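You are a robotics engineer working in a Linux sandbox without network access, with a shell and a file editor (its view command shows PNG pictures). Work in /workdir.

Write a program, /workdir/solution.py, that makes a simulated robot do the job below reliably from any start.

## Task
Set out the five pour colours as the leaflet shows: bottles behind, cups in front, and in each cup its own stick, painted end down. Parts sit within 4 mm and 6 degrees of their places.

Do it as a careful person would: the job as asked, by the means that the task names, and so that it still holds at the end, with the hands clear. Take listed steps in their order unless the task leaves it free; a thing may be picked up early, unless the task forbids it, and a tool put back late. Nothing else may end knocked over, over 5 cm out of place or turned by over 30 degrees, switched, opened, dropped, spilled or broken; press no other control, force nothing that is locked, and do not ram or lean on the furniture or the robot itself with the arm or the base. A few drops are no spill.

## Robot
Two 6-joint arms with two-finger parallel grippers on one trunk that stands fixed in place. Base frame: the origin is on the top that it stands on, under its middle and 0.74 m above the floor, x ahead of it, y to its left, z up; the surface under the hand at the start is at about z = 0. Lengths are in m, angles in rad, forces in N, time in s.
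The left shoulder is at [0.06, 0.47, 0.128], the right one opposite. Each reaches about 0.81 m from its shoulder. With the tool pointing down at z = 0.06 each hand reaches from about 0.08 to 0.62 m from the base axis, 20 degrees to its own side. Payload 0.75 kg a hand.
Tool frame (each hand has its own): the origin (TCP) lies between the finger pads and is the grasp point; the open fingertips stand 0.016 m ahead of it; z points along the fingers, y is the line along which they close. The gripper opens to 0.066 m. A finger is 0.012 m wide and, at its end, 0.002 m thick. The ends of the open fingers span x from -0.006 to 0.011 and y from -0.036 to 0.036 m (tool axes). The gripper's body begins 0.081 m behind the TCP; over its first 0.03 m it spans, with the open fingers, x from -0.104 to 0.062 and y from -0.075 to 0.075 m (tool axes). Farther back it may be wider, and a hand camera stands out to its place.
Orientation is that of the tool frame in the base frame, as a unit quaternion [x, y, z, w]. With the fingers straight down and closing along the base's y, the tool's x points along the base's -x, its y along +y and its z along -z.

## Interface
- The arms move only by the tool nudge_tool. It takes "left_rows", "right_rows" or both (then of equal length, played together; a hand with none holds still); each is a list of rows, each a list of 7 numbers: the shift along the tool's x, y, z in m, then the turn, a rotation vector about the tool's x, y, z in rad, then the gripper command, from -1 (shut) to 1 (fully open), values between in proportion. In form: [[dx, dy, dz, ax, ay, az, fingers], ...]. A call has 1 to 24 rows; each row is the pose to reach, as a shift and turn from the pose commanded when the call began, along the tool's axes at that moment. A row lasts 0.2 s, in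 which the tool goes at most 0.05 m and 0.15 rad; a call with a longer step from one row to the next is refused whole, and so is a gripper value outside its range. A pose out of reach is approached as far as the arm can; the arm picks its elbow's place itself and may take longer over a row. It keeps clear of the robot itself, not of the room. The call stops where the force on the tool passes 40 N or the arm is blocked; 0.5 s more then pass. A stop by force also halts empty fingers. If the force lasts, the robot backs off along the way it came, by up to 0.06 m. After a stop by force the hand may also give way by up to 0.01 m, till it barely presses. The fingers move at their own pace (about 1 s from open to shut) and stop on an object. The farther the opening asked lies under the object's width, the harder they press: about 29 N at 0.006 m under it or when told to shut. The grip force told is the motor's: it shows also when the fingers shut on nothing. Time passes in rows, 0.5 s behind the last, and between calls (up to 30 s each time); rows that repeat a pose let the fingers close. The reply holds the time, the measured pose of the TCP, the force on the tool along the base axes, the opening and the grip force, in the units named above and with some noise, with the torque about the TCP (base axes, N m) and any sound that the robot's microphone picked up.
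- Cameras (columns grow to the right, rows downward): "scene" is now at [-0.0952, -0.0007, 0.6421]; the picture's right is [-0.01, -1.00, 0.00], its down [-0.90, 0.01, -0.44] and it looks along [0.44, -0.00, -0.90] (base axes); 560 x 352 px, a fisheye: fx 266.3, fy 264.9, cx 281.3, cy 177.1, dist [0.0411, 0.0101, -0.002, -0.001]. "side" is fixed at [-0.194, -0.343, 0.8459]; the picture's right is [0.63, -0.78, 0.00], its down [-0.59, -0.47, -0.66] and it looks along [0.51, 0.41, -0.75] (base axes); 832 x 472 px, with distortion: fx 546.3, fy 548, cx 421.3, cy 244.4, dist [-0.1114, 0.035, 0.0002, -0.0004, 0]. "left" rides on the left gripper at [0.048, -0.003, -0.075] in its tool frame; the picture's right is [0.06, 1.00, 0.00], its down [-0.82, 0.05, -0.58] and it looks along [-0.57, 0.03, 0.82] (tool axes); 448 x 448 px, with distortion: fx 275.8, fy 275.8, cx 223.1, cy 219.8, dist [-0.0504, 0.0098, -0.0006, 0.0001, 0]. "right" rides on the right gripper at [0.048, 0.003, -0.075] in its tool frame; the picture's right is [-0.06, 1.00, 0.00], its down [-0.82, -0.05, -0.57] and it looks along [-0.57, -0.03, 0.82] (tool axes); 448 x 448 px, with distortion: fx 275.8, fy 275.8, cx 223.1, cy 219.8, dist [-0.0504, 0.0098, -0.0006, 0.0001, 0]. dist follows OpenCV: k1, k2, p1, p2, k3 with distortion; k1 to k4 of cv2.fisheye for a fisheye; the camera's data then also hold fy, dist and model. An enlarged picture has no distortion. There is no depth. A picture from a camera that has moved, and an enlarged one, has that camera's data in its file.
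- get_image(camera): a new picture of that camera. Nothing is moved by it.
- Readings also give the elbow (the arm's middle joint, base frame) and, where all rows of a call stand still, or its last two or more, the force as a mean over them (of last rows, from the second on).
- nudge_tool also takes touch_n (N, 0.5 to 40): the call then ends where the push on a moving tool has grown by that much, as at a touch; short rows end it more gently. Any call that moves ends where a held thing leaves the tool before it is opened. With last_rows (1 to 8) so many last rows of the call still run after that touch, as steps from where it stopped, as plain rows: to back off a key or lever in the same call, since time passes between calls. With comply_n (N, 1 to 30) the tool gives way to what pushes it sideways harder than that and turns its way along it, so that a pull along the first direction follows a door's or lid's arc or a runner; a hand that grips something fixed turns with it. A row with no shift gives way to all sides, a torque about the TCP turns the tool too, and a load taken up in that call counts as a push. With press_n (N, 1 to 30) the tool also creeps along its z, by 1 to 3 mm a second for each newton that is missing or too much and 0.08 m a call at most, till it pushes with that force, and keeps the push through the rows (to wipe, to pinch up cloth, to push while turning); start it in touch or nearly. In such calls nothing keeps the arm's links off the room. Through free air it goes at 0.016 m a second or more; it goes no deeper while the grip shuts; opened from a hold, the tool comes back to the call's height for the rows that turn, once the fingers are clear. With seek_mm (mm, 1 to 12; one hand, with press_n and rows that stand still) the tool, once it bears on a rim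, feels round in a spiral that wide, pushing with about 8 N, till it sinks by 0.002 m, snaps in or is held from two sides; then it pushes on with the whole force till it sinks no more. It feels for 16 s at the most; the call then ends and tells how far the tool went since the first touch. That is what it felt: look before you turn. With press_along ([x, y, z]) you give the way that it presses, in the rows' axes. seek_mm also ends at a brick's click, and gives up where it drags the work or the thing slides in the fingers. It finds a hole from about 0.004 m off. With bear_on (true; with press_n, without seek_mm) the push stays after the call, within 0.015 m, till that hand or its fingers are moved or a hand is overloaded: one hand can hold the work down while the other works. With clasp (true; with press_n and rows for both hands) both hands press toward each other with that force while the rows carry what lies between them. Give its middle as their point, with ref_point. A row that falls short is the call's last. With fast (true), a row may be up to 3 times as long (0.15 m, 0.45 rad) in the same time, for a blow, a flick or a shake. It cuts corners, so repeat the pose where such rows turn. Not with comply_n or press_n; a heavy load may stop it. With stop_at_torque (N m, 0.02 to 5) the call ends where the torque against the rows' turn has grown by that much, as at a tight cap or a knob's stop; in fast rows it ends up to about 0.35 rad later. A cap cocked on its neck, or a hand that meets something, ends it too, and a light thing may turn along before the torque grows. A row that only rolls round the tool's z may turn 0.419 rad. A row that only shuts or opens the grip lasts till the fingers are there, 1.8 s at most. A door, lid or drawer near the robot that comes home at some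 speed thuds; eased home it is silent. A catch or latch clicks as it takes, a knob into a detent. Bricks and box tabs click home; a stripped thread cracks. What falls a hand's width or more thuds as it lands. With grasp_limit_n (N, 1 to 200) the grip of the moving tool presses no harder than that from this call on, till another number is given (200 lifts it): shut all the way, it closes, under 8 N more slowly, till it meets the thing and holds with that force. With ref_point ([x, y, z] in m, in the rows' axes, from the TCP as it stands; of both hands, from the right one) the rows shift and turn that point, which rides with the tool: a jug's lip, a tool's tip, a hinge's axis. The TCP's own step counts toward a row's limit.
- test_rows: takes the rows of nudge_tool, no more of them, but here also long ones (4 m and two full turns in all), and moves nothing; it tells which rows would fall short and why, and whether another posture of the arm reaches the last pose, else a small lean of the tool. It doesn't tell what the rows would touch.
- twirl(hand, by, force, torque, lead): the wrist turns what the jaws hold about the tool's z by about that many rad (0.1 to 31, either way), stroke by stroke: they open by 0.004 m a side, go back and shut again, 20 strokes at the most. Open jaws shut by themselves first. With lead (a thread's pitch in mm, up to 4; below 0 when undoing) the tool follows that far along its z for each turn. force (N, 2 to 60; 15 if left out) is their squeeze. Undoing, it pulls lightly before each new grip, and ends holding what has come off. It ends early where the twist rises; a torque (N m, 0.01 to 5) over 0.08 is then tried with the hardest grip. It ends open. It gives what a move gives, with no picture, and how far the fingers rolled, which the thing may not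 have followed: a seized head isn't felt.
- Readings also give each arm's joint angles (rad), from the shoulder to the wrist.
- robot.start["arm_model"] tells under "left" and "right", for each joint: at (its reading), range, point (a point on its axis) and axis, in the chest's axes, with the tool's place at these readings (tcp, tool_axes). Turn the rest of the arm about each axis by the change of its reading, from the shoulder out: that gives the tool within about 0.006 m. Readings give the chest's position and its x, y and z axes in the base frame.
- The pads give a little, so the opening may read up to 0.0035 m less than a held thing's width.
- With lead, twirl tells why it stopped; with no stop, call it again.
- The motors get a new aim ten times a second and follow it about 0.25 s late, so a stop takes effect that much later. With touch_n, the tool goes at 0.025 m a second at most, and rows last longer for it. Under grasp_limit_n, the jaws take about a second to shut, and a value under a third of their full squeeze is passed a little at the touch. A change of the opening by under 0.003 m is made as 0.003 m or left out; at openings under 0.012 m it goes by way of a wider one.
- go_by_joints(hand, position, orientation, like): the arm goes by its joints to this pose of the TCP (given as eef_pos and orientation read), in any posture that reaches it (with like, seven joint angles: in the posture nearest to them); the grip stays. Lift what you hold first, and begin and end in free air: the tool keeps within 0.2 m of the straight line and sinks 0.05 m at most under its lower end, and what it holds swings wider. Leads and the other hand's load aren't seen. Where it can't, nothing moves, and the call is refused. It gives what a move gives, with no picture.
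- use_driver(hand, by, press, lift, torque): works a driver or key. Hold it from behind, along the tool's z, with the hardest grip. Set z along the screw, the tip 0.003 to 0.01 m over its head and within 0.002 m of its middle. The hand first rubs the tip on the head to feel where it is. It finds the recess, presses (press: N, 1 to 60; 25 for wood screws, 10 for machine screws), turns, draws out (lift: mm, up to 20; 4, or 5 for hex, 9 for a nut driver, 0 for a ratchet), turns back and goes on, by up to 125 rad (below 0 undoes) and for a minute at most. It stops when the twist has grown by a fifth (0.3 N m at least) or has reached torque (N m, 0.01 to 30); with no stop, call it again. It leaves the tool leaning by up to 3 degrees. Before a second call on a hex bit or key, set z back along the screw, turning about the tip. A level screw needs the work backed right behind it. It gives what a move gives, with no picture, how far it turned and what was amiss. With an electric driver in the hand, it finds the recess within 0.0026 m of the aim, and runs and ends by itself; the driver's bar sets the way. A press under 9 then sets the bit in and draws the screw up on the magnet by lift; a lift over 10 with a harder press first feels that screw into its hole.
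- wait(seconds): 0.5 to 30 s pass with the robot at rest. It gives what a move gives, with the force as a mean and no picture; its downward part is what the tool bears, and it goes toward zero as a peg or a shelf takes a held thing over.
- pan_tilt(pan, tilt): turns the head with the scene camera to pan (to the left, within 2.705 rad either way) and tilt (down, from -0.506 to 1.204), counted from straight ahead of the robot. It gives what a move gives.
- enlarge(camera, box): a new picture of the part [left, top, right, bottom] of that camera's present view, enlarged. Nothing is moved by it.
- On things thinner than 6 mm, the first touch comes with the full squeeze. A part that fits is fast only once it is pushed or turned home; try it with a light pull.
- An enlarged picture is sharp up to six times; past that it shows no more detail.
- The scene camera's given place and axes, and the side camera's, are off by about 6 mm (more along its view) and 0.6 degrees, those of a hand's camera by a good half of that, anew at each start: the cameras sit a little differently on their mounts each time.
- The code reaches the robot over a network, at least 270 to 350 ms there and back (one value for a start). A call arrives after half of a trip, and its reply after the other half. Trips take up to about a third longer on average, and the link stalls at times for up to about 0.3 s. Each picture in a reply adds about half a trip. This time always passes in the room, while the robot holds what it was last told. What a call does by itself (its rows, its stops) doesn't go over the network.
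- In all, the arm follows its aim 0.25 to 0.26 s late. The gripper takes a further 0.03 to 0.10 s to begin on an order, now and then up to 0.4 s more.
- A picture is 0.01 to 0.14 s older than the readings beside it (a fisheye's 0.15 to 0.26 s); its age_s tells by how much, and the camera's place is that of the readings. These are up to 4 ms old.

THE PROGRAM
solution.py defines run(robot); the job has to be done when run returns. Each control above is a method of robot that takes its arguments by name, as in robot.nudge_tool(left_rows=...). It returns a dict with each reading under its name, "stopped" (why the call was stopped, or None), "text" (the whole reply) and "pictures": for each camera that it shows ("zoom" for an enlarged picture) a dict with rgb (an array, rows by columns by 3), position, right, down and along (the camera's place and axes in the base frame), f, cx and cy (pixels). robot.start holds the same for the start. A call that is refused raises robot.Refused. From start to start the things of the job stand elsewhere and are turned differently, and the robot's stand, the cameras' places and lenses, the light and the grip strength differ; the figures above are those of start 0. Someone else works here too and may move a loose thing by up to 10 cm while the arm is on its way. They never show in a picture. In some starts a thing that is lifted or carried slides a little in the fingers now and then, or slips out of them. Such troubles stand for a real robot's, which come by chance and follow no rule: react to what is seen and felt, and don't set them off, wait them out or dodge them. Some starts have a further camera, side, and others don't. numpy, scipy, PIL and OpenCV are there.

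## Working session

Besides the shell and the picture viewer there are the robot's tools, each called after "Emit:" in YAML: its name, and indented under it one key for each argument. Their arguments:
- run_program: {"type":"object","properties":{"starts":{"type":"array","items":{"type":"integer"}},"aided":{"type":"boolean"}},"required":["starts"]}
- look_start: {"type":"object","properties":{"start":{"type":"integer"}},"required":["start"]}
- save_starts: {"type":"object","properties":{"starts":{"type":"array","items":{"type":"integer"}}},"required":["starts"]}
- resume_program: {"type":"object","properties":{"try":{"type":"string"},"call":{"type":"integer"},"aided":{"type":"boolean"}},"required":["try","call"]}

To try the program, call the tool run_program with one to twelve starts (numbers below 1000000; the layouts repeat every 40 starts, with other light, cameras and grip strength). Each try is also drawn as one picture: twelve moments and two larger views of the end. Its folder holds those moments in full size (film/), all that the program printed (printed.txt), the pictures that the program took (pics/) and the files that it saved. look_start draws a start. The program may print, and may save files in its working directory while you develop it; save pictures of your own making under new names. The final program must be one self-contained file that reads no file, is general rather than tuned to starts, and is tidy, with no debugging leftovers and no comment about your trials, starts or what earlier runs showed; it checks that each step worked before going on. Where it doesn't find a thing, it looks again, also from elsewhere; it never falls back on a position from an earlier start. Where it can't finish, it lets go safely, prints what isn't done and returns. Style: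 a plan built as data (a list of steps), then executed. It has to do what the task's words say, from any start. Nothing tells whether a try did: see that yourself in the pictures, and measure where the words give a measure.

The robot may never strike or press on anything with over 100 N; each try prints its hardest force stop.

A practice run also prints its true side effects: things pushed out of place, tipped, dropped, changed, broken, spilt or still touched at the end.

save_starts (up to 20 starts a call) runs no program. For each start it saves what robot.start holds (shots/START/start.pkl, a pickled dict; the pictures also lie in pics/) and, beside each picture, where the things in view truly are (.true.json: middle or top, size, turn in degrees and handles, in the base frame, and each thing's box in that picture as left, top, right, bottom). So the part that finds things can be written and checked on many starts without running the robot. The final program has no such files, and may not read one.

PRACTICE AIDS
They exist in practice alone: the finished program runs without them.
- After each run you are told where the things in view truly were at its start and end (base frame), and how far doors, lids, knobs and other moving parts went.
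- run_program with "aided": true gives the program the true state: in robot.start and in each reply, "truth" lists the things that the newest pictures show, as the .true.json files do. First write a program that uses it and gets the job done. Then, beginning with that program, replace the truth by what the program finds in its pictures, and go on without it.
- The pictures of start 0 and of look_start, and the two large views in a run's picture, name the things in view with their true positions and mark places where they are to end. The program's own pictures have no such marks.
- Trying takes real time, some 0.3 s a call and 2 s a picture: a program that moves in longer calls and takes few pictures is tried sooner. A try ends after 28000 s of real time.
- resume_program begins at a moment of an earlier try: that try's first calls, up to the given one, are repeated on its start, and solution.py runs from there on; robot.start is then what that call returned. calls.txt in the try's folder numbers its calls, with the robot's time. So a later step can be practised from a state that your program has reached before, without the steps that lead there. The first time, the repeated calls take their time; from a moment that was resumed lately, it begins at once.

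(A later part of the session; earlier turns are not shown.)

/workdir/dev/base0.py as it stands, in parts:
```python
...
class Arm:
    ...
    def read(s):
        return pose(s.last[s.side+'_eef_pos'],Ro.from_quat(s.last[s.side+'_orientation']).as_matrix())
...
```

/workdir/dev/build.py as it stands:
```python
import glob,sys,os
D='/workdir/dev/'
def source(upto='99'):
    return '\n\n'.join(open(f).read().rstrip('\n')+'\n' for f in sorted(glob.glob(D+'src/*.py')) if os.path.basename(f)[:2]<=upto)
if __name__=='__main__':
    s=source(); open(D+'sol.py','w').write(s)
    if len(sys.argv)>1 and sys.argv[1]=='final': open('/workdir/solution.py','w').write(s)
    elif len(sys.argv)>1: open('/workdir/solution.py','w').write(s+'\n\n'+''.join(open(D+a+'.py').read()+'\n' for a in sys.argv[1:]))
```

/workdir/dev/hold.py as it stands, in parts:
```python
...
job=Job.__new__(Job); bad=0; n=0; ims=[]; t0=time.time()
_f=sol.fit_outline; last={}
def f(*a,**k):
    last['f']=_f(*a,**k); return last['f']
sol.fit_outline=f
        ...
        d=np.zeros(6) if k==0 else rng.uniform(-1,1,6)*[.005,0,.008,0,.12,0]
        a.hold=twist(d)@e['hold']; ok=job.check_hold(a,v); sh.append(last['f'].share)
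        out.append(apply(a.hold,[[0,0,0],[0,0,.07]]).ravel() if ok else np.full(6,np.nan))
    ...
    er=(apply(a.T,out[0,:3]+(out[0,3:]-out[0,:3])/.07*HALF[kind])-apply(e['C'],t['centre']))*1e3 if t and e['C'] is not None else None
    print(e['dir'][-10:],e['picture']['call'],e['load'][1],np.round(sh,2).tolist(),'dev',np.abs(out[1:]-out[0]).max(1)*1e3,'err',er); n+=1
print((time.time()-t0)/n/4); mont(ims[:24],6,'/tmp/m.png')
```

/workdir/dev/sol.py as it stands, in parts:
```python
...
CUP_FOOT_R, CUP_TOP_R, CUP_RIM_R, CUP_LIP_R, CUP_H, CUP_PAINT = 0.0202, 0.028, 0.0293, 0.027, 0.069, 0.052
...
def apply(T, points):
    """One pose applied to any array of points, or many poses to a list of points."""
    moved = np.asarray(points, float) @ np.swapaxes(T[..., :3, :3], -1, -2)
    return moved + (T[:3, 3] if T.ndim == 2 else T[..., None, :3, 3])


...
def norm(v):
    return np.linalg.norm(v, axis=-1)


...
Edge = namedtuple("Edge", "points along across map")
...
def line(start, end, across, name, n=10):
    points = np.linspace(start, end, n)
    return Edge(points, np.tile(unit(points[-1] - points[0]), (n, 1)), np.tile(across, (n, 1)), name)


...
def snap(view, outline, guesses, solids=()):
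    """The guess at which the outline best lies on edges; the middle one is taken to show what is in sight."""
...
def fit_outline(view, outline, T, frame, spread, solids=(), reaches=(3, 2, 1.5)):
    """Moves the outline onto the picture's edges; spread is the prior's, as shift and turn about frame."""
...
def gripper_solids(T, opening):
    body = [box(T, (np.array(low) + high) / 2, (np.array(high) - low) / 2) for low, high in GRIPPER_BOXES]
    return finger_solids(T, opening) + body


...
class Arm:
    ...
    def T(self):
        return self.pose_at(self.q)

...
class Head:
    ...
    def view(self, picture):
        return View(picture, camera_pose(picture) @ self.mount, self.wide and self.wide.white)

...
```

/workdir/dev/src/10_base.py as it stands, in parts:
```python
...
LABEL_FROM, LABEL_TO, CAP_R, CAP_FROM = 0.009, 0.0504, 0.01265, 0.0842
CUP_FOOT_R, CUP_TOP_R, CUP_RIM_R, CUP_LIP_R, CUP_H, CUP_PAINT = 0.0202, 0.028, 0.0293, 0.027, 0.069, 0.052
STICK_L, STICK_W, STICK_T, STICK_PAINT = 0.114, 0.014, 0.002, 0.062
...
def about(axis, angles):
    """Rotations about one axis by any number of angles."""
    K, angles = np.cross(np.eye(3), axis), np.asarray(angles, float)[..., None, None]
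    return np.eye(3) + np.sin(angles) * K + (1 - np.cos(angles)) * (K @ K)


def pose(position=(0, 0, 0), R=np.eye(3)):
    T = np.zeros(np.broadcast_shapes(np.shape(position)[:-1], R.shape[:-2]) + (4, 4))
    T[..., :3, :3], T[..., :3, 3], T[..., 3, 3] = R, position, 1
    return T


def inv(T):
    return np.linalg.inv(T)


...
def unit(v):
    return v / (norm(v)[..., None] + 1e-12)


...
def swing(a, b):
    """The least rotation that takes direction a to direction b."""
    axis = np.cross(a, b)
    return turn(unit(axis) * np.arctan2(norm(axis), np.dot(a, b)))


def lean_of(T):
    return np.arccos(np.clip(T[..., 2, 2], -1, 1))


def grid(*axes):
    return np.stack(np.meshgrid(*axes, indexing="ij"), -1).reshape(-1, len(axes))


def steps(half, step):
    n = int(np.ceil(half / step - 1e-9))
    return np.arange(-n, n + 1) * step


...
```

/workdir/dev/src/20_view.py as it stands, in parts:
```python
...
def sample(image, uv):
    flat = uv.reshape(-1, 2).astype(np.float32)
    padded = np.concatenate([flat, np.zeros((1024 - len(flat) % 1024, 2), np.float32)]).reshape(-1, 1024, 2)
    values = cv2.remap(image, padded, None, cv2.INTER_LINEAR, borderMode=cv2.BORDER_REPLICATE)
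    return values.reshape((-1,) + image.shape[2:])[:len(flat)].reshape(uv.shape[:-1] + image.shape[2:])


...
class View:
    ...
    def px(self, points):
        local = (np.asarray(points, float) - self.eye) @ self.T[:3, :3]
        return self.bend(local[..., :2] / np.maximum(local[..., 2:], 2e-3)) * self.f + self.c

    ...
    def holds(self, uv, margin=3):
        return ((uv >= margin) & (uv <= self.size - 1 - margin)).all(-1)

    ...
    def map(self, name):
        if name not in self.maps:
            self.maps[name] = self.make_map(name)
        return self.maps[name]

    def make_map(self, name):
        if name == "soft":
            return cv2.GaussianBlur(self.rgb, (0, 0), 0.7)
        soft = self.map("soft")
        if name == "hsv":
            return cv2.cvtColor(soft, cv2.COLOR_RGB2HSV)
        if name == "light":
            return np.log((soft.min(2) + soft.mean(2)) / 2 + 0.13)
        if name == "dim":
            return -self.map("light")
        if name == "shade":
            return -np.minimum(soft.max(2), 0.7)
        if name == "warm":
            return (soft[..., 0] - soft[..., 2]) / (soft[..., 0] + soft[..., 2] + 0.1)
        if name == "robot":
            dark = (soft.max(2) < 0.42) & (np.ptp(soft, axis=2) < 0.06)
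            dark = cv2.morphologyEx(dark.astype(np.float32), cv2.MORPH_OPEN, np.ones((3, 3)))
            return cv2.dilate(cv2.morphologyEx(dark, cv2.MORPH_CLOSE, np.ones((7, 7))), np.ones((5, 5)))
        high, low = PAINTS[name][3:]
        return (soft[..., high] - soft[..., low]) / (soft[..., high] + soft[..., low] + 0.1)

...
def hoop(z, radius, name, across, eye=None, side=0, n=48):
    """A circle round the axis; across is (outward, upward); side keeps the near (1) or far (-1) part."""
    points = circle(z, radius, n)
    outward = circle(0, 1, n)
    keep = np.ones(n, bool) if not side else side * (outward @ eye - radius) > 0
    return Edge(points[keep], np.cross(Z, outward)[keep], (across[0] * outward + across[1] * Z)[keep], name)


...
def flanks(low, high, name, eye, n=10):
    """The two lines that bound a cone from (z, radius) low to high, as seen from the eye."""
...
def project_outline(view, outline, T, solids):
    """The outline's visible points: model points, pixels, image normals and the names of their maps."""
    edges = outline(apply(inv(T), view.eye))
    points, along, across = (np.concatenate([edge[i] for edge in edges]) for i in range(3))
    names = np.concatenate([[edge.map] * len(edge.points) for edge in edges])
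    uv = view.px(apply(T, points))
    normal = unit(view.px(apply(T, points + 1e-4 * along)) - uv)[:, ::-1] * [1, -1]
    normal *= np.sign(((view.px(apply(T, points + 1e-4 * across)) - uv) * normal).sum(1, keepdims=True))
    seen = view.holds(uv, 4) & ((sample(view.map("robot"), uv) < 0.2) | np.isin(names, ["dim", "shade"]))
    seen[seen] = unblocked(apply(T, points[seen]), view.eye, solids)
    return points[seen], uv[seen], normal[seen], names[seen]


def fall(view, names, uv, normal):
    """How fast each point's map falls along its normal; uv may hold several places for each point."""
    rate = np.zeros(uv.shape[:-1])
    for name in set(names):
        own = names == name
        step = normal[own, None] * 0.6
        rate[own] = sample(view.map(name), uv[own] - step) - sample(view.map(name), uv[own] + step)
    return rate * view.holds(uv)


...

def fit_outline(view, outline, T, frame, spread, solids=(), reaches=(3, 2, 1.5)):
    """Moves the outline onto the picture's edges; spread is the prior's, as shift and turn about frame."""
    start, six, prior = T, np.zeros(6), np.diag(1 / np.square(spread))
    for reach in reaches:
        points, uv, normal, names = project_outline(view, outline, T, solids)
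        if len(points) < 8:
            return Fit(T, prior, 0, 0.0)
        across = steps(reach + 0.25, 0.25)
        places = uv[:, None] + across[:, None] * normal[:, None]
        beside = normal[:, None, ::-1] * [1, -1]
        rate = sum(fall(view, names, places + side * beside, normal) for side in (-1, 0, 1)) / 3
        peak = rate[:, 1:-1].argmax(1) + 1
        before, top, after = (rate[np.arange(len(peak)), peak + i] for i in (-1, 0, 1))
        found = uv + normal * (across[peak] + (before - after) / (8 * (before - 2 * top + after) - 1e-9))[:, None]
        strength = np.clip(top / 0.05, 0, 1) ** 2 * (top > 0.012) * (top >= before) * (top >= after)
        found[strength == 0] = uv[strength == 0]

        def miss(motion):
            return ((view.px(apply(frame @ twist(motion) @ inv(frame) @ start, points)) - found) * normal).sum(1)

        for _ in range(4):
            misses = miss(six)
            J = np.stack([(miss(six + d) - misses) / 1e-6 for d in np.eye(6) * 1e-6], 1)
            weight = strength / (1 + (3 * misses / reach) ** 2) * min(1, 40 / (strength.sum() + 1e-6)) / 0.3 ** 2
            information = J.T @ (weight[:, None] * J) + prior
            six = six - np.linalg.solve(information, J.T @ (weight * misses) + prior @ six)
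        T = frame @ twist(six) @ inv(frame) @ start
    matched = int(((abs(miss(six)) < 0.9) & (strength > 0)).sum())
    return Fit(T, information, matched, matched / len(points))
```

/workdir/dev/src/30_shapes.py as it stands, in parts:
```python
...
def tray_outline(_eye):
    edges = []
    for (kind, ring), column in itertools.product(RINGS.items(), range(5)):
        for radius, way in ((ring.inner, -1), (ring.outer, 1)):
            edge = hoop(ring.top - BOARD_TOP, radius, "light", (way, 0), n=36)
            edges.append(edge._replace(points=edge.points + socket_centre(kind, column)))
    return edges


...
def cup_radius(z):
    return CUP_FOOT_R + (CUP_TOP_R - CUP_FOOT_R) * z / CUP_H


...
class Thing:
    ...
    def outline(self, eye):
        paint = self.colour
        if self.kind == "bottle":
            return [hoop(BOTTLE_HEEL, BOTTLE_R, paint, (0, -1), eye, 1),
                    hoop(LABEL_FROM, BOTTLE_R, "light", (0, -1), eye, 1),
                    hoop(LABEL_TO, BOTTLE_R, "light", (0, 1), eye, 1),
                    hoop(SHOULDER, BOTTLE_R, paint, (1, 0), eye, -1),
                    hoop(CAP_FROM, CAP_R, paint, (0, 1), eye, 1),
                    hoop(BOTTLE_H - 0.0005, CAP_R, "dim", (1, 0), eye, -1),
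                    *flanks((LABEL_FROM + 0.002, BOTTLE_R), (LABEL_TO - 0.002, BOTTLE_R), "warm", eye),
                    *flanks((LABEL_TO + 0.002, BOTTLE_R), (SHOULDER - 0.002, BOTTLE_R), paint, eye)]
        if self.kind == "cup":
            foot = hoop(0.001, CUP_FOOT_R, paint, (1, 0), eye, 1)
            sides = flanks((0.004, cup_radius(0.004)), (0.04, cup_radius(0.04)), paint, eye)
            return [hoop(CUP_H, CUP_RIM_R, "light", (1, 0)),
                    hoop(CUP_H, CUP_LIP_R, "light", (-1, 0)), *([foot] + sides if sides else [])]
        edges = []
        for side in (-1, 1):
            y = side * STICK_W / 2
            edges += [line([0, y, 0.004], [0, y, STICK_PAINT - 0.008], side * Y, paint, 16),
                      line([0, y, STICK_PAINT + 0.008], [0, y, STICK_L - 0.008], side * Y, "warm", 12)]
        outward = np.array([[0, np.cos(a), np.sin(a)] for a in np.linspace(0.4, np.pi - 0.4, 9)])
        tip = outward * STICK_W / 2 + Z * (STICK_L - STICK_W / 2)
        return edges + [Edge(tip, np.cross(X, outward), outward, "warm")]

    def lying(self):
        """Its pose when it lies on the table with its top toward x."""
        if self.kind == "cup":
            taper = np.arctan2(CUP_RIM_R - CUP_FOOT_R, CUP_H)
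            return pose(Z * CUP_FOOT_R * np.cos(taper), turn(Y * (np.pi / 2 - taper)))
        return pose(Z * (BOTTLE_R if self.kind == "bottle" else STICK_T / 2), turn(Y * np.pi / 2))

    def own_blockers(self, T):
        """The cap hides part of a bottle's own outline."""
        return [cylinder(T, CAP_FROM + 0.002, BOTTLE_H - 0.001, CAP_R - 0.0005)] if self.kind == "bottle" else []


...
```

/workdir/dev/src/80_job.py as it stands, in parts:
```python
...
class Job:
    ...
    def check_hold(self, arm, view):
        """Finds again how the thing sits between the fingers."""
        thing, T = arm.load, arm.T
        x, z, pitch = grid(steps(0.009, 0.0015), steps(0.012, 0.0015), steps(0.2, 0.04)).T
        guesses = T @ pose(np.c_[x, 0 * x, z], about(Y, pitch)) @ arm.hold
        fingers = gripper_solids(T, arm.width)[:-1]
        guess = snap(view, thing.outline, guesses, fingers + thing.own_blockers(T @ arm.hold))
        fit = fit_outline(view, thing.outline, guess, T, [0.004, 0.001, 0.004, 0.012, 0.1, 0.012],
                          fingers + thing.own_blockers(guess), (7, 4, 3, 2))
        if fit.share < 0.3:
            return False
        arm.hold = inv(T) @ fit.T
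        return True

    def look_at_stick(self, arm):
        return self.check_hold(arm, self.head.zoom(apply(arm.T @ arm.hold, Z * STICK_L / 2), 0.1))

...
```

View /workdir/dev/m_cup.png

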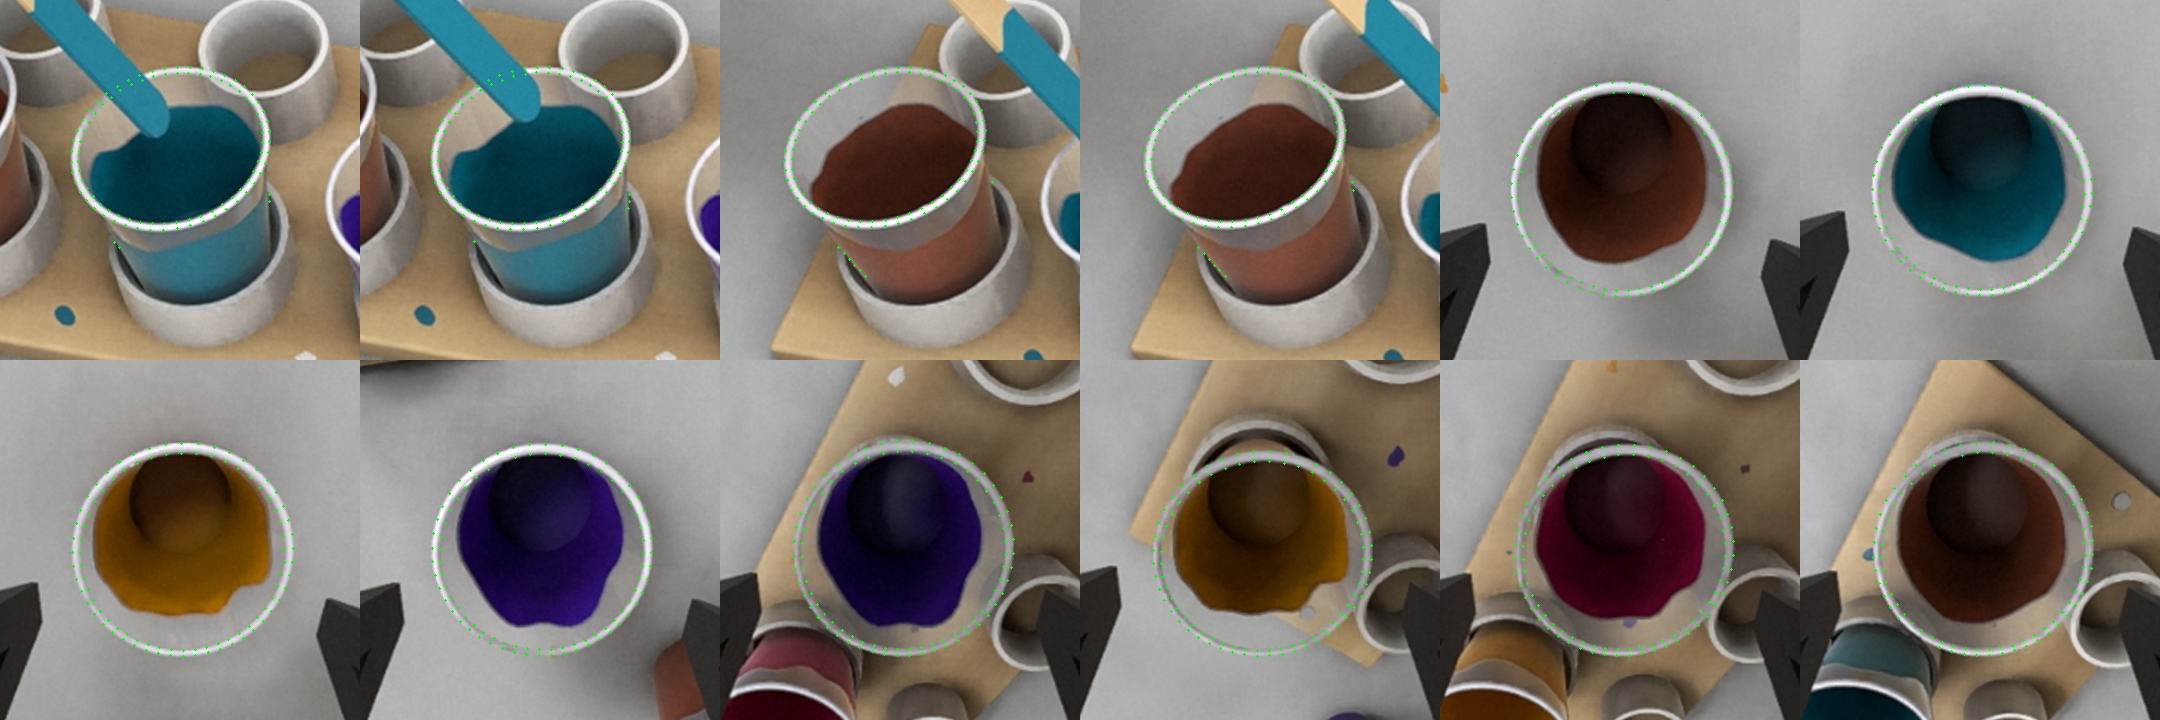

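```bash
cd /workdir/dev; python3 - <<'E'
p='src/10_base.py'; s=open(p).read()
s=s.replace("= 0.0202, 0.028, 0.0293, 0.027, 0.069, 0.052","= 0.020, 0.028, 0.0296, 0.0275, 0.069, 0.052")
open(p,'w').write(s)
p='src/30_shapes.py'; s=open(p).read()
old=s[s.index("        outward = np.array([[0, np.cos(a)"):s.index("    def lying(self):")]
new='''        outward = np.array([[0, np.cos(a), np.sin(a)] for a in np.linspace(0.4, np.pi - 0.4, 9)])
        top, tip = outward * STICK_W / 2 + Z * (STICK_L - STICK_W / 2), (Z - outward) * STICK_W / 2
        return edges + [Edge(top, np.cross(X, outward), outward, "warm"), Edge(tip, np.cross(X, outward), -outward, paint)]

'''
s=s.replace(old,new)
s=s.replace("line([0, y, 0.004], [0, y, STICK_PAINT - 0.008]","line([0, y, 0.008], [0, y, STICK_PAINT - 0.008]")
open(p,'w').write(s)
p='src/80_job.py'; s=open(p).read()
old=s[s.index("        thing, T = arm.load, arm.T\n        x, z, pitch"):s.index("    def look_at_stick")]
new='''        thing, T = arm.load, arm.T
        blockers = gripper_solids(T, arm.width)[:-1] + thing.own_blockers(T @ arm.hold)
        spread = [0.004, 0.003 if thing.kind == "stick" else 0.001, 0.004, 0.012, 0.08, 0.012]
        x, z, pitch = grid(steps(0.009, 0.0015), steps(0.012, 0.0015), steps(0.2, 0.04)).T
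        guess = snap(view, thing.outline, T @ pose(np.c_[x, 0 * x, z], about(Y, pitch)) @ arm.hold, blockers)
        kept, slid = (fit_outline(view, thing.outline, start, T, spread, blockers, (7, 4, 3, 2))
                      for start in (T @ arm.hold, guess))
        fit = slid if slid.share > kept.share + 0.05 else kept
        if fit.share < 0.3:
            return False
        arm.hold = inv(T) @ fit.T
        return True

'''
s=s.replace(old,new); open(p,'w').write(s)
p='hold.py'; s=open(p).read()
s=s.replace("last['f']=_f(*a,**k); return last['f']","r=_f(*a,**k); last['g']=last.get('f'); last['f']=r; return r")
s=s.replace("ok=job.check_hold(a,v); sh.append(last['f'].share)","ok=job.check_hold(a,v); last['f']=last['f'] if last['f'].share>last['g'].share+.05 else last['g']; sh.append(last['f'].share)")
s=s.replace("'err',er)","'err',er,'tilt %.1f/%s'%(np.degrees(lean_of(a.T@pose(R=swing(Z,unit(out[0,3:]-out[0,:3]))))),t and t['tilt']))")
open(p,'w').write(s)
E
python3 build.py; python3 hold.py cup 010
```

```text
010_start0 68 gold [0.59, 0.59, 0.6, 0.6] dev [0. 0. 0.] err [-0.8 -0.9  0.7] tilt 0.5/0
010_start0 73 gold [0.53, 0.33, 0.48, 0.54] dev [5.4 4.7 0. ] err [-2.   2.2  3.3] tilt 1.3/0
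010_start0 91 berry [0.53, 0.45, 0.54, 0.41] dev [3.8 0.2 4.2] err [-0.3  0.7  0.9] tilt 0.8/0
010_start0 94 berry [0.36, 0.42, 0.33, 0.38] dev [ 7.2 15.6  2. ] err [-2.1 -0.2  0.9] tilt 2.2/3
010_start0 97 berry [0.36, 0.37, 0.4, 0.32] dev [3.2 1.8 3. ] err [-1.1 -1.   0.7] tilt 1.5/4
010_start0 115 violet [0.57, 0.61, 0.58, 0.56] dev [1.5 1.4 3.7] err [-0.8  0.2 -0.6] tilt 0.9/0
010_start0 118 violet [0.62, 0.61, 0.32, 0.44] dev [0.  5.3 6.2] err [-1.7  0.2  0.7] tilt 1.1/0
010_start0 124 violet [0.57, 0.55, 0.3, 0.43] dev [0.  nan 7.5] err [-0.7  0.4  1.2] tilt 3.6/3
010_start0 140 teal [0.56, 0.57, 0.57, 0.55] dev [0.1 0.1 0.1] err [-1.2 -0.2  0.4] tilt 0.8/0
010_start0 144 teal [0.6, 0.58, 0.42, 0.38] dev [0.  3.9 6.1] err [-1.   1.2  0.9] tilt 1.2/0
010_start0 147 teal [0.46, 0.45, 0.44, 0.46] dev [ 2.  17.   0.1] err [-1.2  0.8  1.3] tilt 3.3/2
010_start0 166 copper [0.58, 0.58, 0.61, 0.56] dev [0.  1.9 1.4] err [-0.5  0.2  0.1] tilt 1.0/0
010_start0 169 copper [0.32, 0.34, 0.29, 0.35] dev [9.1 nan 5.2] err [-1.3 -1.5 -1.8] tilt 3.6/2
010_start0 172 copper [0.38, 0.38, 0.38, 0.38] dev [0.1 0.1 0.1] err [ 0.1 -2.8 -1.1] tilt 4.4/4
010_start0 174 copper [0.37, 0.42, 0.5, 0.35] dev [5.3 5.3 2.7] err [-2.  -1.3  0.1] tilt 2.4/2
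0.08845889568328857
```

View /tmp/m.png

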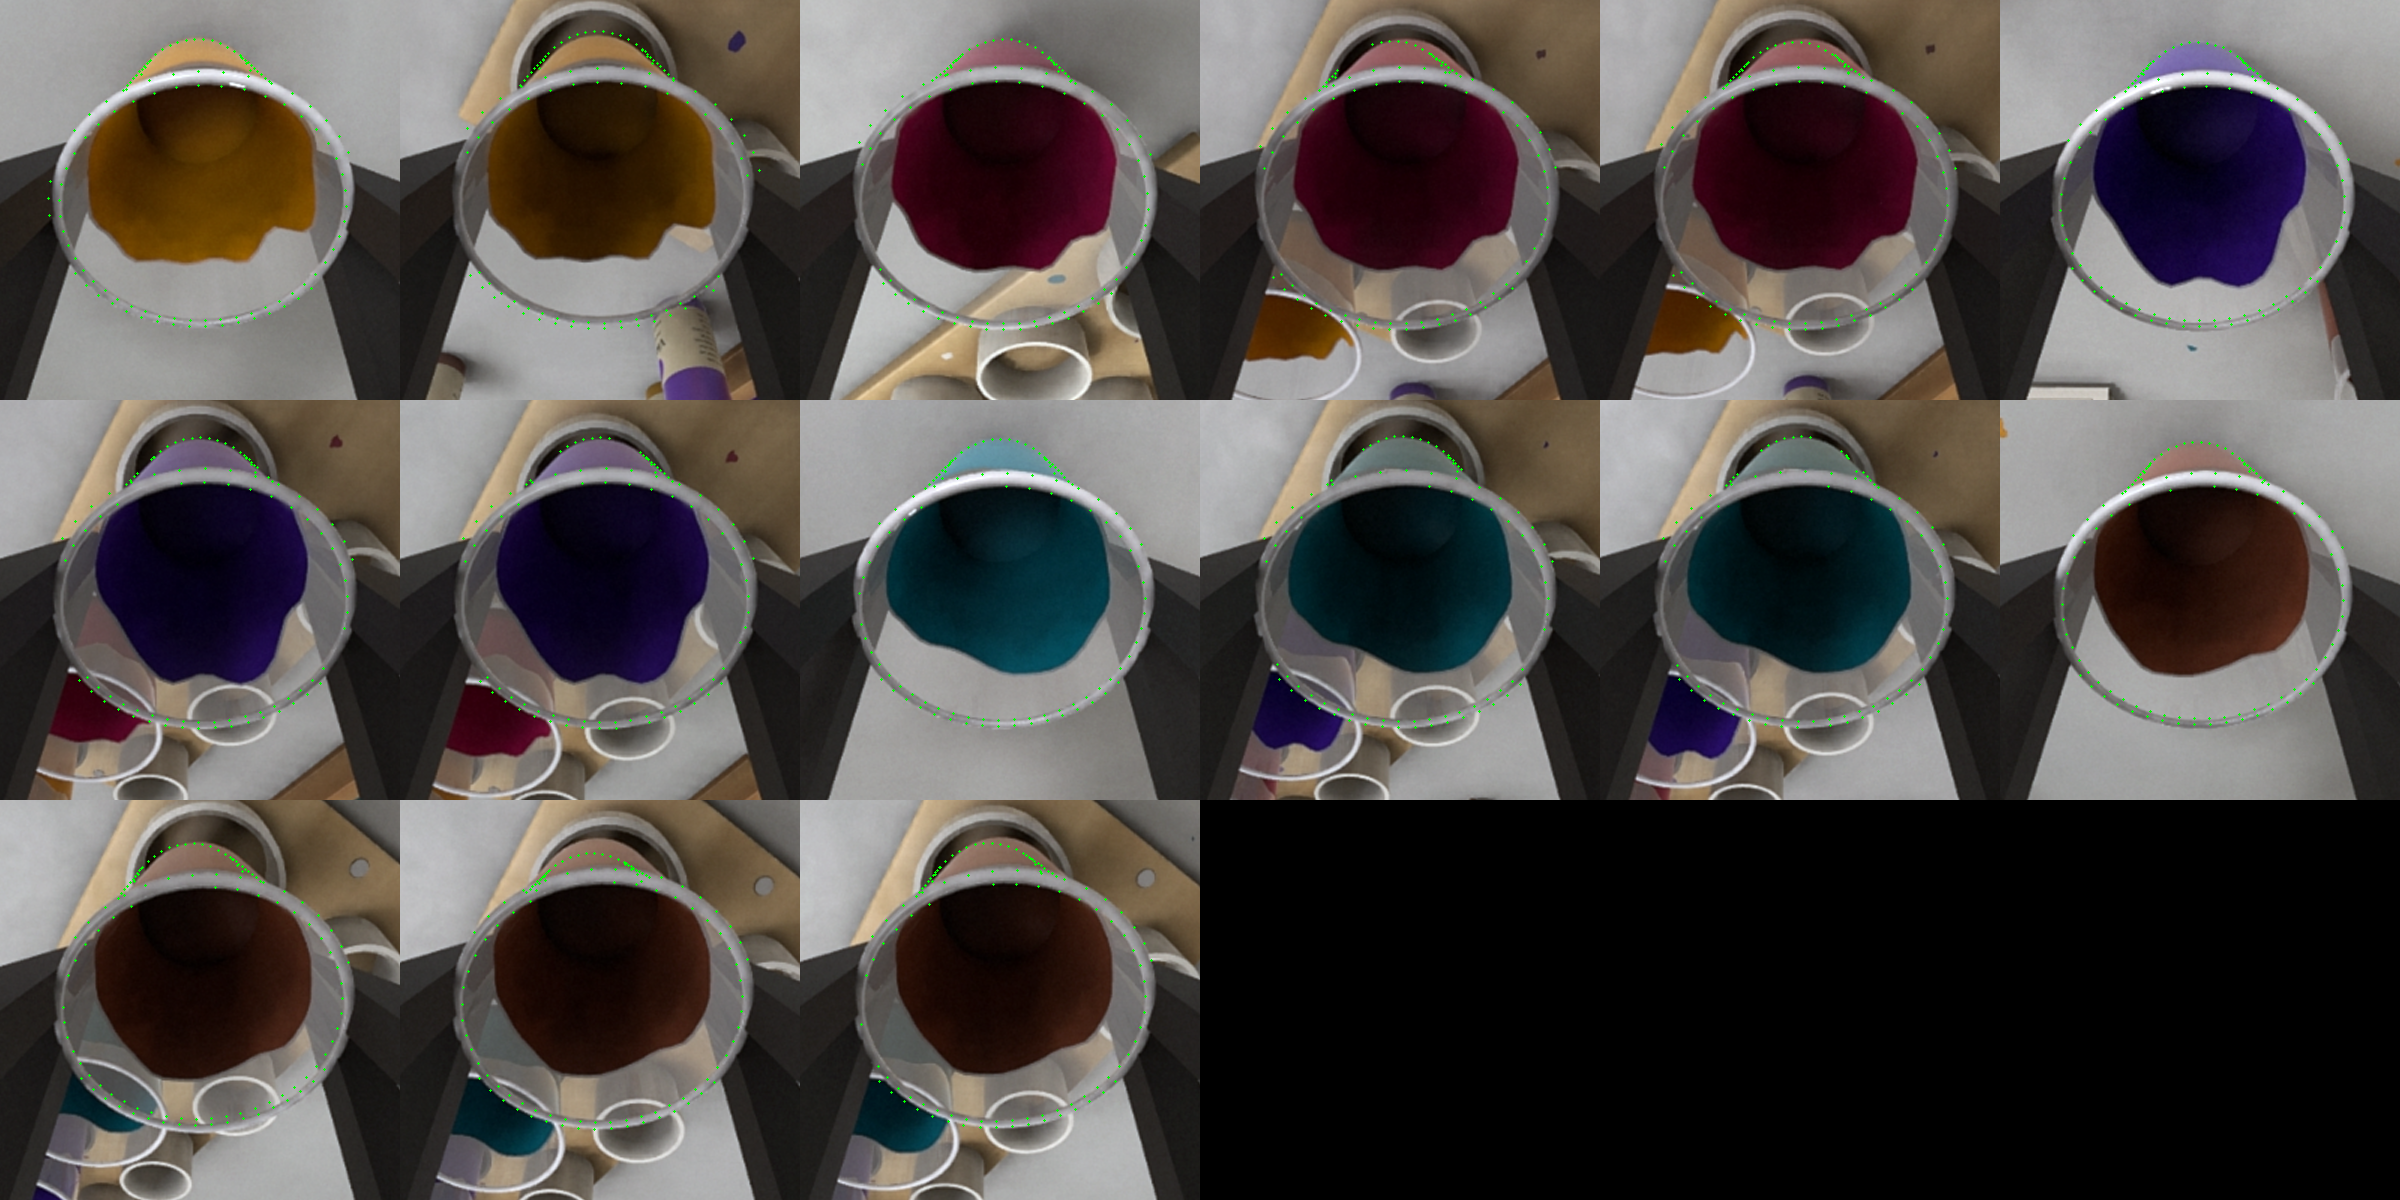

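```bash
cd /workdir/dev; python3 - <<'E'
p='src/20_view.py'; s=open(p).read()
s=s.replace('''        if name == "dim":
''','''        if name == "any":
            return np.log(soft + 0.13) * 0.6
        if name == "dim":
''')
old=s[s.index("def fall(view"):s.index("def fit_outline")]
new='''def fall(view, names, uv, normal, span=0.6):
    """How fast each point's map falls along its normal; uv may hold several places for each point."""
    rate = np.zeros(uv.shape[:-1])
    for name in set(names):
        own = names == name
        step = normal[own, None] * span
        change = sample(view.map(name), uv[own] - step) - sample(view.map(name), uv[own] + step)
        rate[own] = norm(change) if name == "any" else change
    return rate * view.holds(uv)


def snap(view, outline, guesses, solids=(), span=0.6):
    """The guess at which the outline best lies on edges; the middle one is taken to show what is in sight."""
    points, _, normal, names = project_outline(view, outline, guesses[len(guesses) // 2], solids)
    if len(points) < 8:
        return guesses[len(guesses) // 2]
    uv = view.px(apply(guesses, points)).swapaxes(0, 1)
    return guesses[np.clip(fall(view, names, uv, normal, span), -0.03 * span, 0.1 * span).sum(0).argmax()]


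'''
s=s.replace(old,new)
s=s.replace('''np.isin(names, ["dim", "shade"])''','''np.isin(names, ["any", "dim", "shade"])''')
open(p,'w').write(s)
p='src/30_shapes.py'; s=open(p).read()
old=s[s.index("            foot = hoop(0.001, CUP_FOOT_R"):s.index("        edges = []\n        for side in (-1, 1):\n            y =")]
new='''            sides = flanks((0.004, cup_radius(0.004)), (0.04, cup_radius(0.04)), "any", eye, 5)
            foot = [hoop(0.001, CUP_FOOT_R, "any", (1, 0), eye, 1, 72)] if sides else []
            return [hoop(CUP_H, CUP_RIM_R, "any", (1, 0)), hoop(CUP_H, CUP_LIP_R, "any", (-1, 0)), *sides, *foot]
'''
s=s.replace(old,new); open(p,'w').write(s)
p='src/80_job.py'; s=open(p).read()
old=s[s.index("        x, z, pitch = grid(steps(0.009"):s.index("        if fit.share < 0.3:")]
new='''
        def near(hold, reach, step, span):
            x, z, pitch = grid(steps(0.75 * reach, step), steps(reach, step), steps(20 * reach, 20 * step)).T
            return inv(T) @ snap(view, thing.outline, T @ pose(np.c_[x, 0 * x, z], about(Y, pitch)) @ hold, blockers, span)

        kept, slid = (fit_outline(view, thing.outline, T @ near(hold, 0.002, 0.0005, 1), T, spread, blockers)
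                      for hold in (arm.hold, near(arm.hold, 0.012, 0.0012, 2)))
        fit = slid if slid.share > kept.share + 0.05 else kept
'''
s=s.replace(old,new); open(p,'w').write(s)
E
python3 build.py; python3 hold.py bottle 009;  python3 hold.py cup 010
```

```text
009_start0 70 violet [0.67, 0.68, 0.58, 0.54] dev [0.3 0.1 0.1] err [-0.9  0.7 -1.9] tilt 0.5/1
009_start0 73 violet [0.56, 0.54, 0.54, 0.56] dev [1.1 0.5 1.1] err [-1.4  0.7 -1.3] tilt 1.1/1
009_start0 75 violet [0.55, 0.49, 0.56, 0.54] dev [0.4 0.1 0. ] err [-0.4  1.  -1.3] tilt 0.8/0
009_start0 99 berry [0.68, 0.75, 0.78, 0.79] dev [1.2 1.1 1.5] err [-1.4 -1.1 -0. ] tilt 0.2/1
009_start0 102 berry [0.55, 0.56, 0.57, 0.46] dev [0.1 0.1 4.5] err [-0.1 -0.7 -1.2] tilt 0.8/1
009_start0 121 teal [0.6, 0.59, 0.6, 0.61] dev [0.5 0.  0.4] err [-1.4 -1.1  0.9] tilt 0.7/1
009_start0 125 teal [0.61, 0.6, 0.6, 0.6] dev [0. 0. 0.] err [-1.5 -0.4 -0.2] tilt 0.6/1
009_start0 147 teal [0.55, 0.49, 0.5, 0.52] dev [2.1 2.2 1.1] err [-1.8  0.1  0. ] tilt 1.4/1
009_start0 150 teal [0.52, 0.55, 0.54, 0.54] dev [2.  1.5 1.3] err [-1.5  0.1  0.4] tilt 0.5/0
009_start0 169 gold [0.6, 0.61, 0.62, 0.62] dev [0.  0.5 0.1] err [-1.1 -0.1  1.1] tilt 1.7/1
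009_start0 172 gold [0.59, 0.61, 0.56, 0.61] dev [1.8 0.1 0.6] err [-0.4 -1.   0.1] tilt 1.3/0
009_start0 190 copper [0.66, 0.54, 0.66, 0.66] dev [3.4 0.  0.1] err [-0.4 -0.4  0.2] tilt 0.3/0
009_start0 193 copper [0.62, 0.63, 0.63, 0.6] dev [0.  0.  0.4] err [-1.5 -0.3 -0.3] tilt 0.2/0
009_start0 220 copper [0.5, 0.55, 0.53, 0.53] dev [1.8 0.  1.7] err [-1.5  0.4 -0.9] tilt 1.1/0
0.22424260633332388
010_start0 68 gold [0.63, 0.63, 0.64, 0.52] dev [0.  0.  7.7] err [-0.8 -0.9  0.3] tilt 0.7/0
010_start0 73 gold [0.72, 0.72, 0.74, 0.72] dev [0. 0. 0.] err [-1.1  1.2  0.1] tilt 0.8/0
010_start0 91 berry [0.67, 0.59, 0.46, 0.6] dev [2.3 5.2 3.4] err [ 0.2  0.8 -0.3] tilt 0.3/0
010_start0 94 berry [0.51, 0.44, 0.49, 0.48] dev [10.1  0.1  3.3] err [-1.9  1.6  2.4] tilt 6.4/3
010_start0 97 berry [0.56, 0.41, 0.43, 0.41] dev [7.  4.8 9.6] err [-3.6  1.8  4.3] tilt 4.8/4
010_start0 115 violet [0.75, 0.51, 0.61, 0.58] dev [6.9 3.3 4.2] err [-0.8  0.1 -0.1] tilt 0.9/0
010_start0 118 violet [0.62, 0.63, 0.63, 0.63] dev [0. 0. 0.] err [-1.3 -0.   0.2] tilt 0.9/0
010_start0 124 violet [0.61, 0.58, 0.62, 0.64] dev [3.3 0.  0. ] err [-0.2  0.3  0.7] tilt 3.5/3
010_start0 140 teal [0.69, 0.54, 0.45, 0.69] dev [5.  6.4 0. ] err [-1.2 -0.1  0.2] tilt 1.0/0
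010_start0 144 teal [0.63, 0.59, 0.57, 0.6] dev [0.1 2.8 0.1] err [-0.6  1.   0.5] tilt 1.1/0
010_start0 147 teal [0.57, 0.59, 0.54, 0.54] dev [0.  5.4 5.5] err [-0.9  0.7  0.7] tilt 3.3/2
010_start0 166 copper [0.7, 0.37, 0.57, 0.45] dev [3.2 1.9 5.6] err [-0.5  0.   0.3] tilt 1.0/0
010_start0 169 copper [0.53, 0.56, 0.47, 0.48] dev [0.2 6.5 9. ] err [-0.7 -0.2  0.4] tilt 1.5/2
010_start0 172 copper [0.55, 0.52, 0.54, 0.52] dev [1.3 0.1 0.1] err [-0.   2.5  2.2] tilt 5.8/4
010_start0 174 copper [0.58, 0.52, 0.61, 0.61] dev [3.6 0.9 0.4] err [-1.1  0.7  1.4] tilt 2.8/2
0.19570740858713787
```

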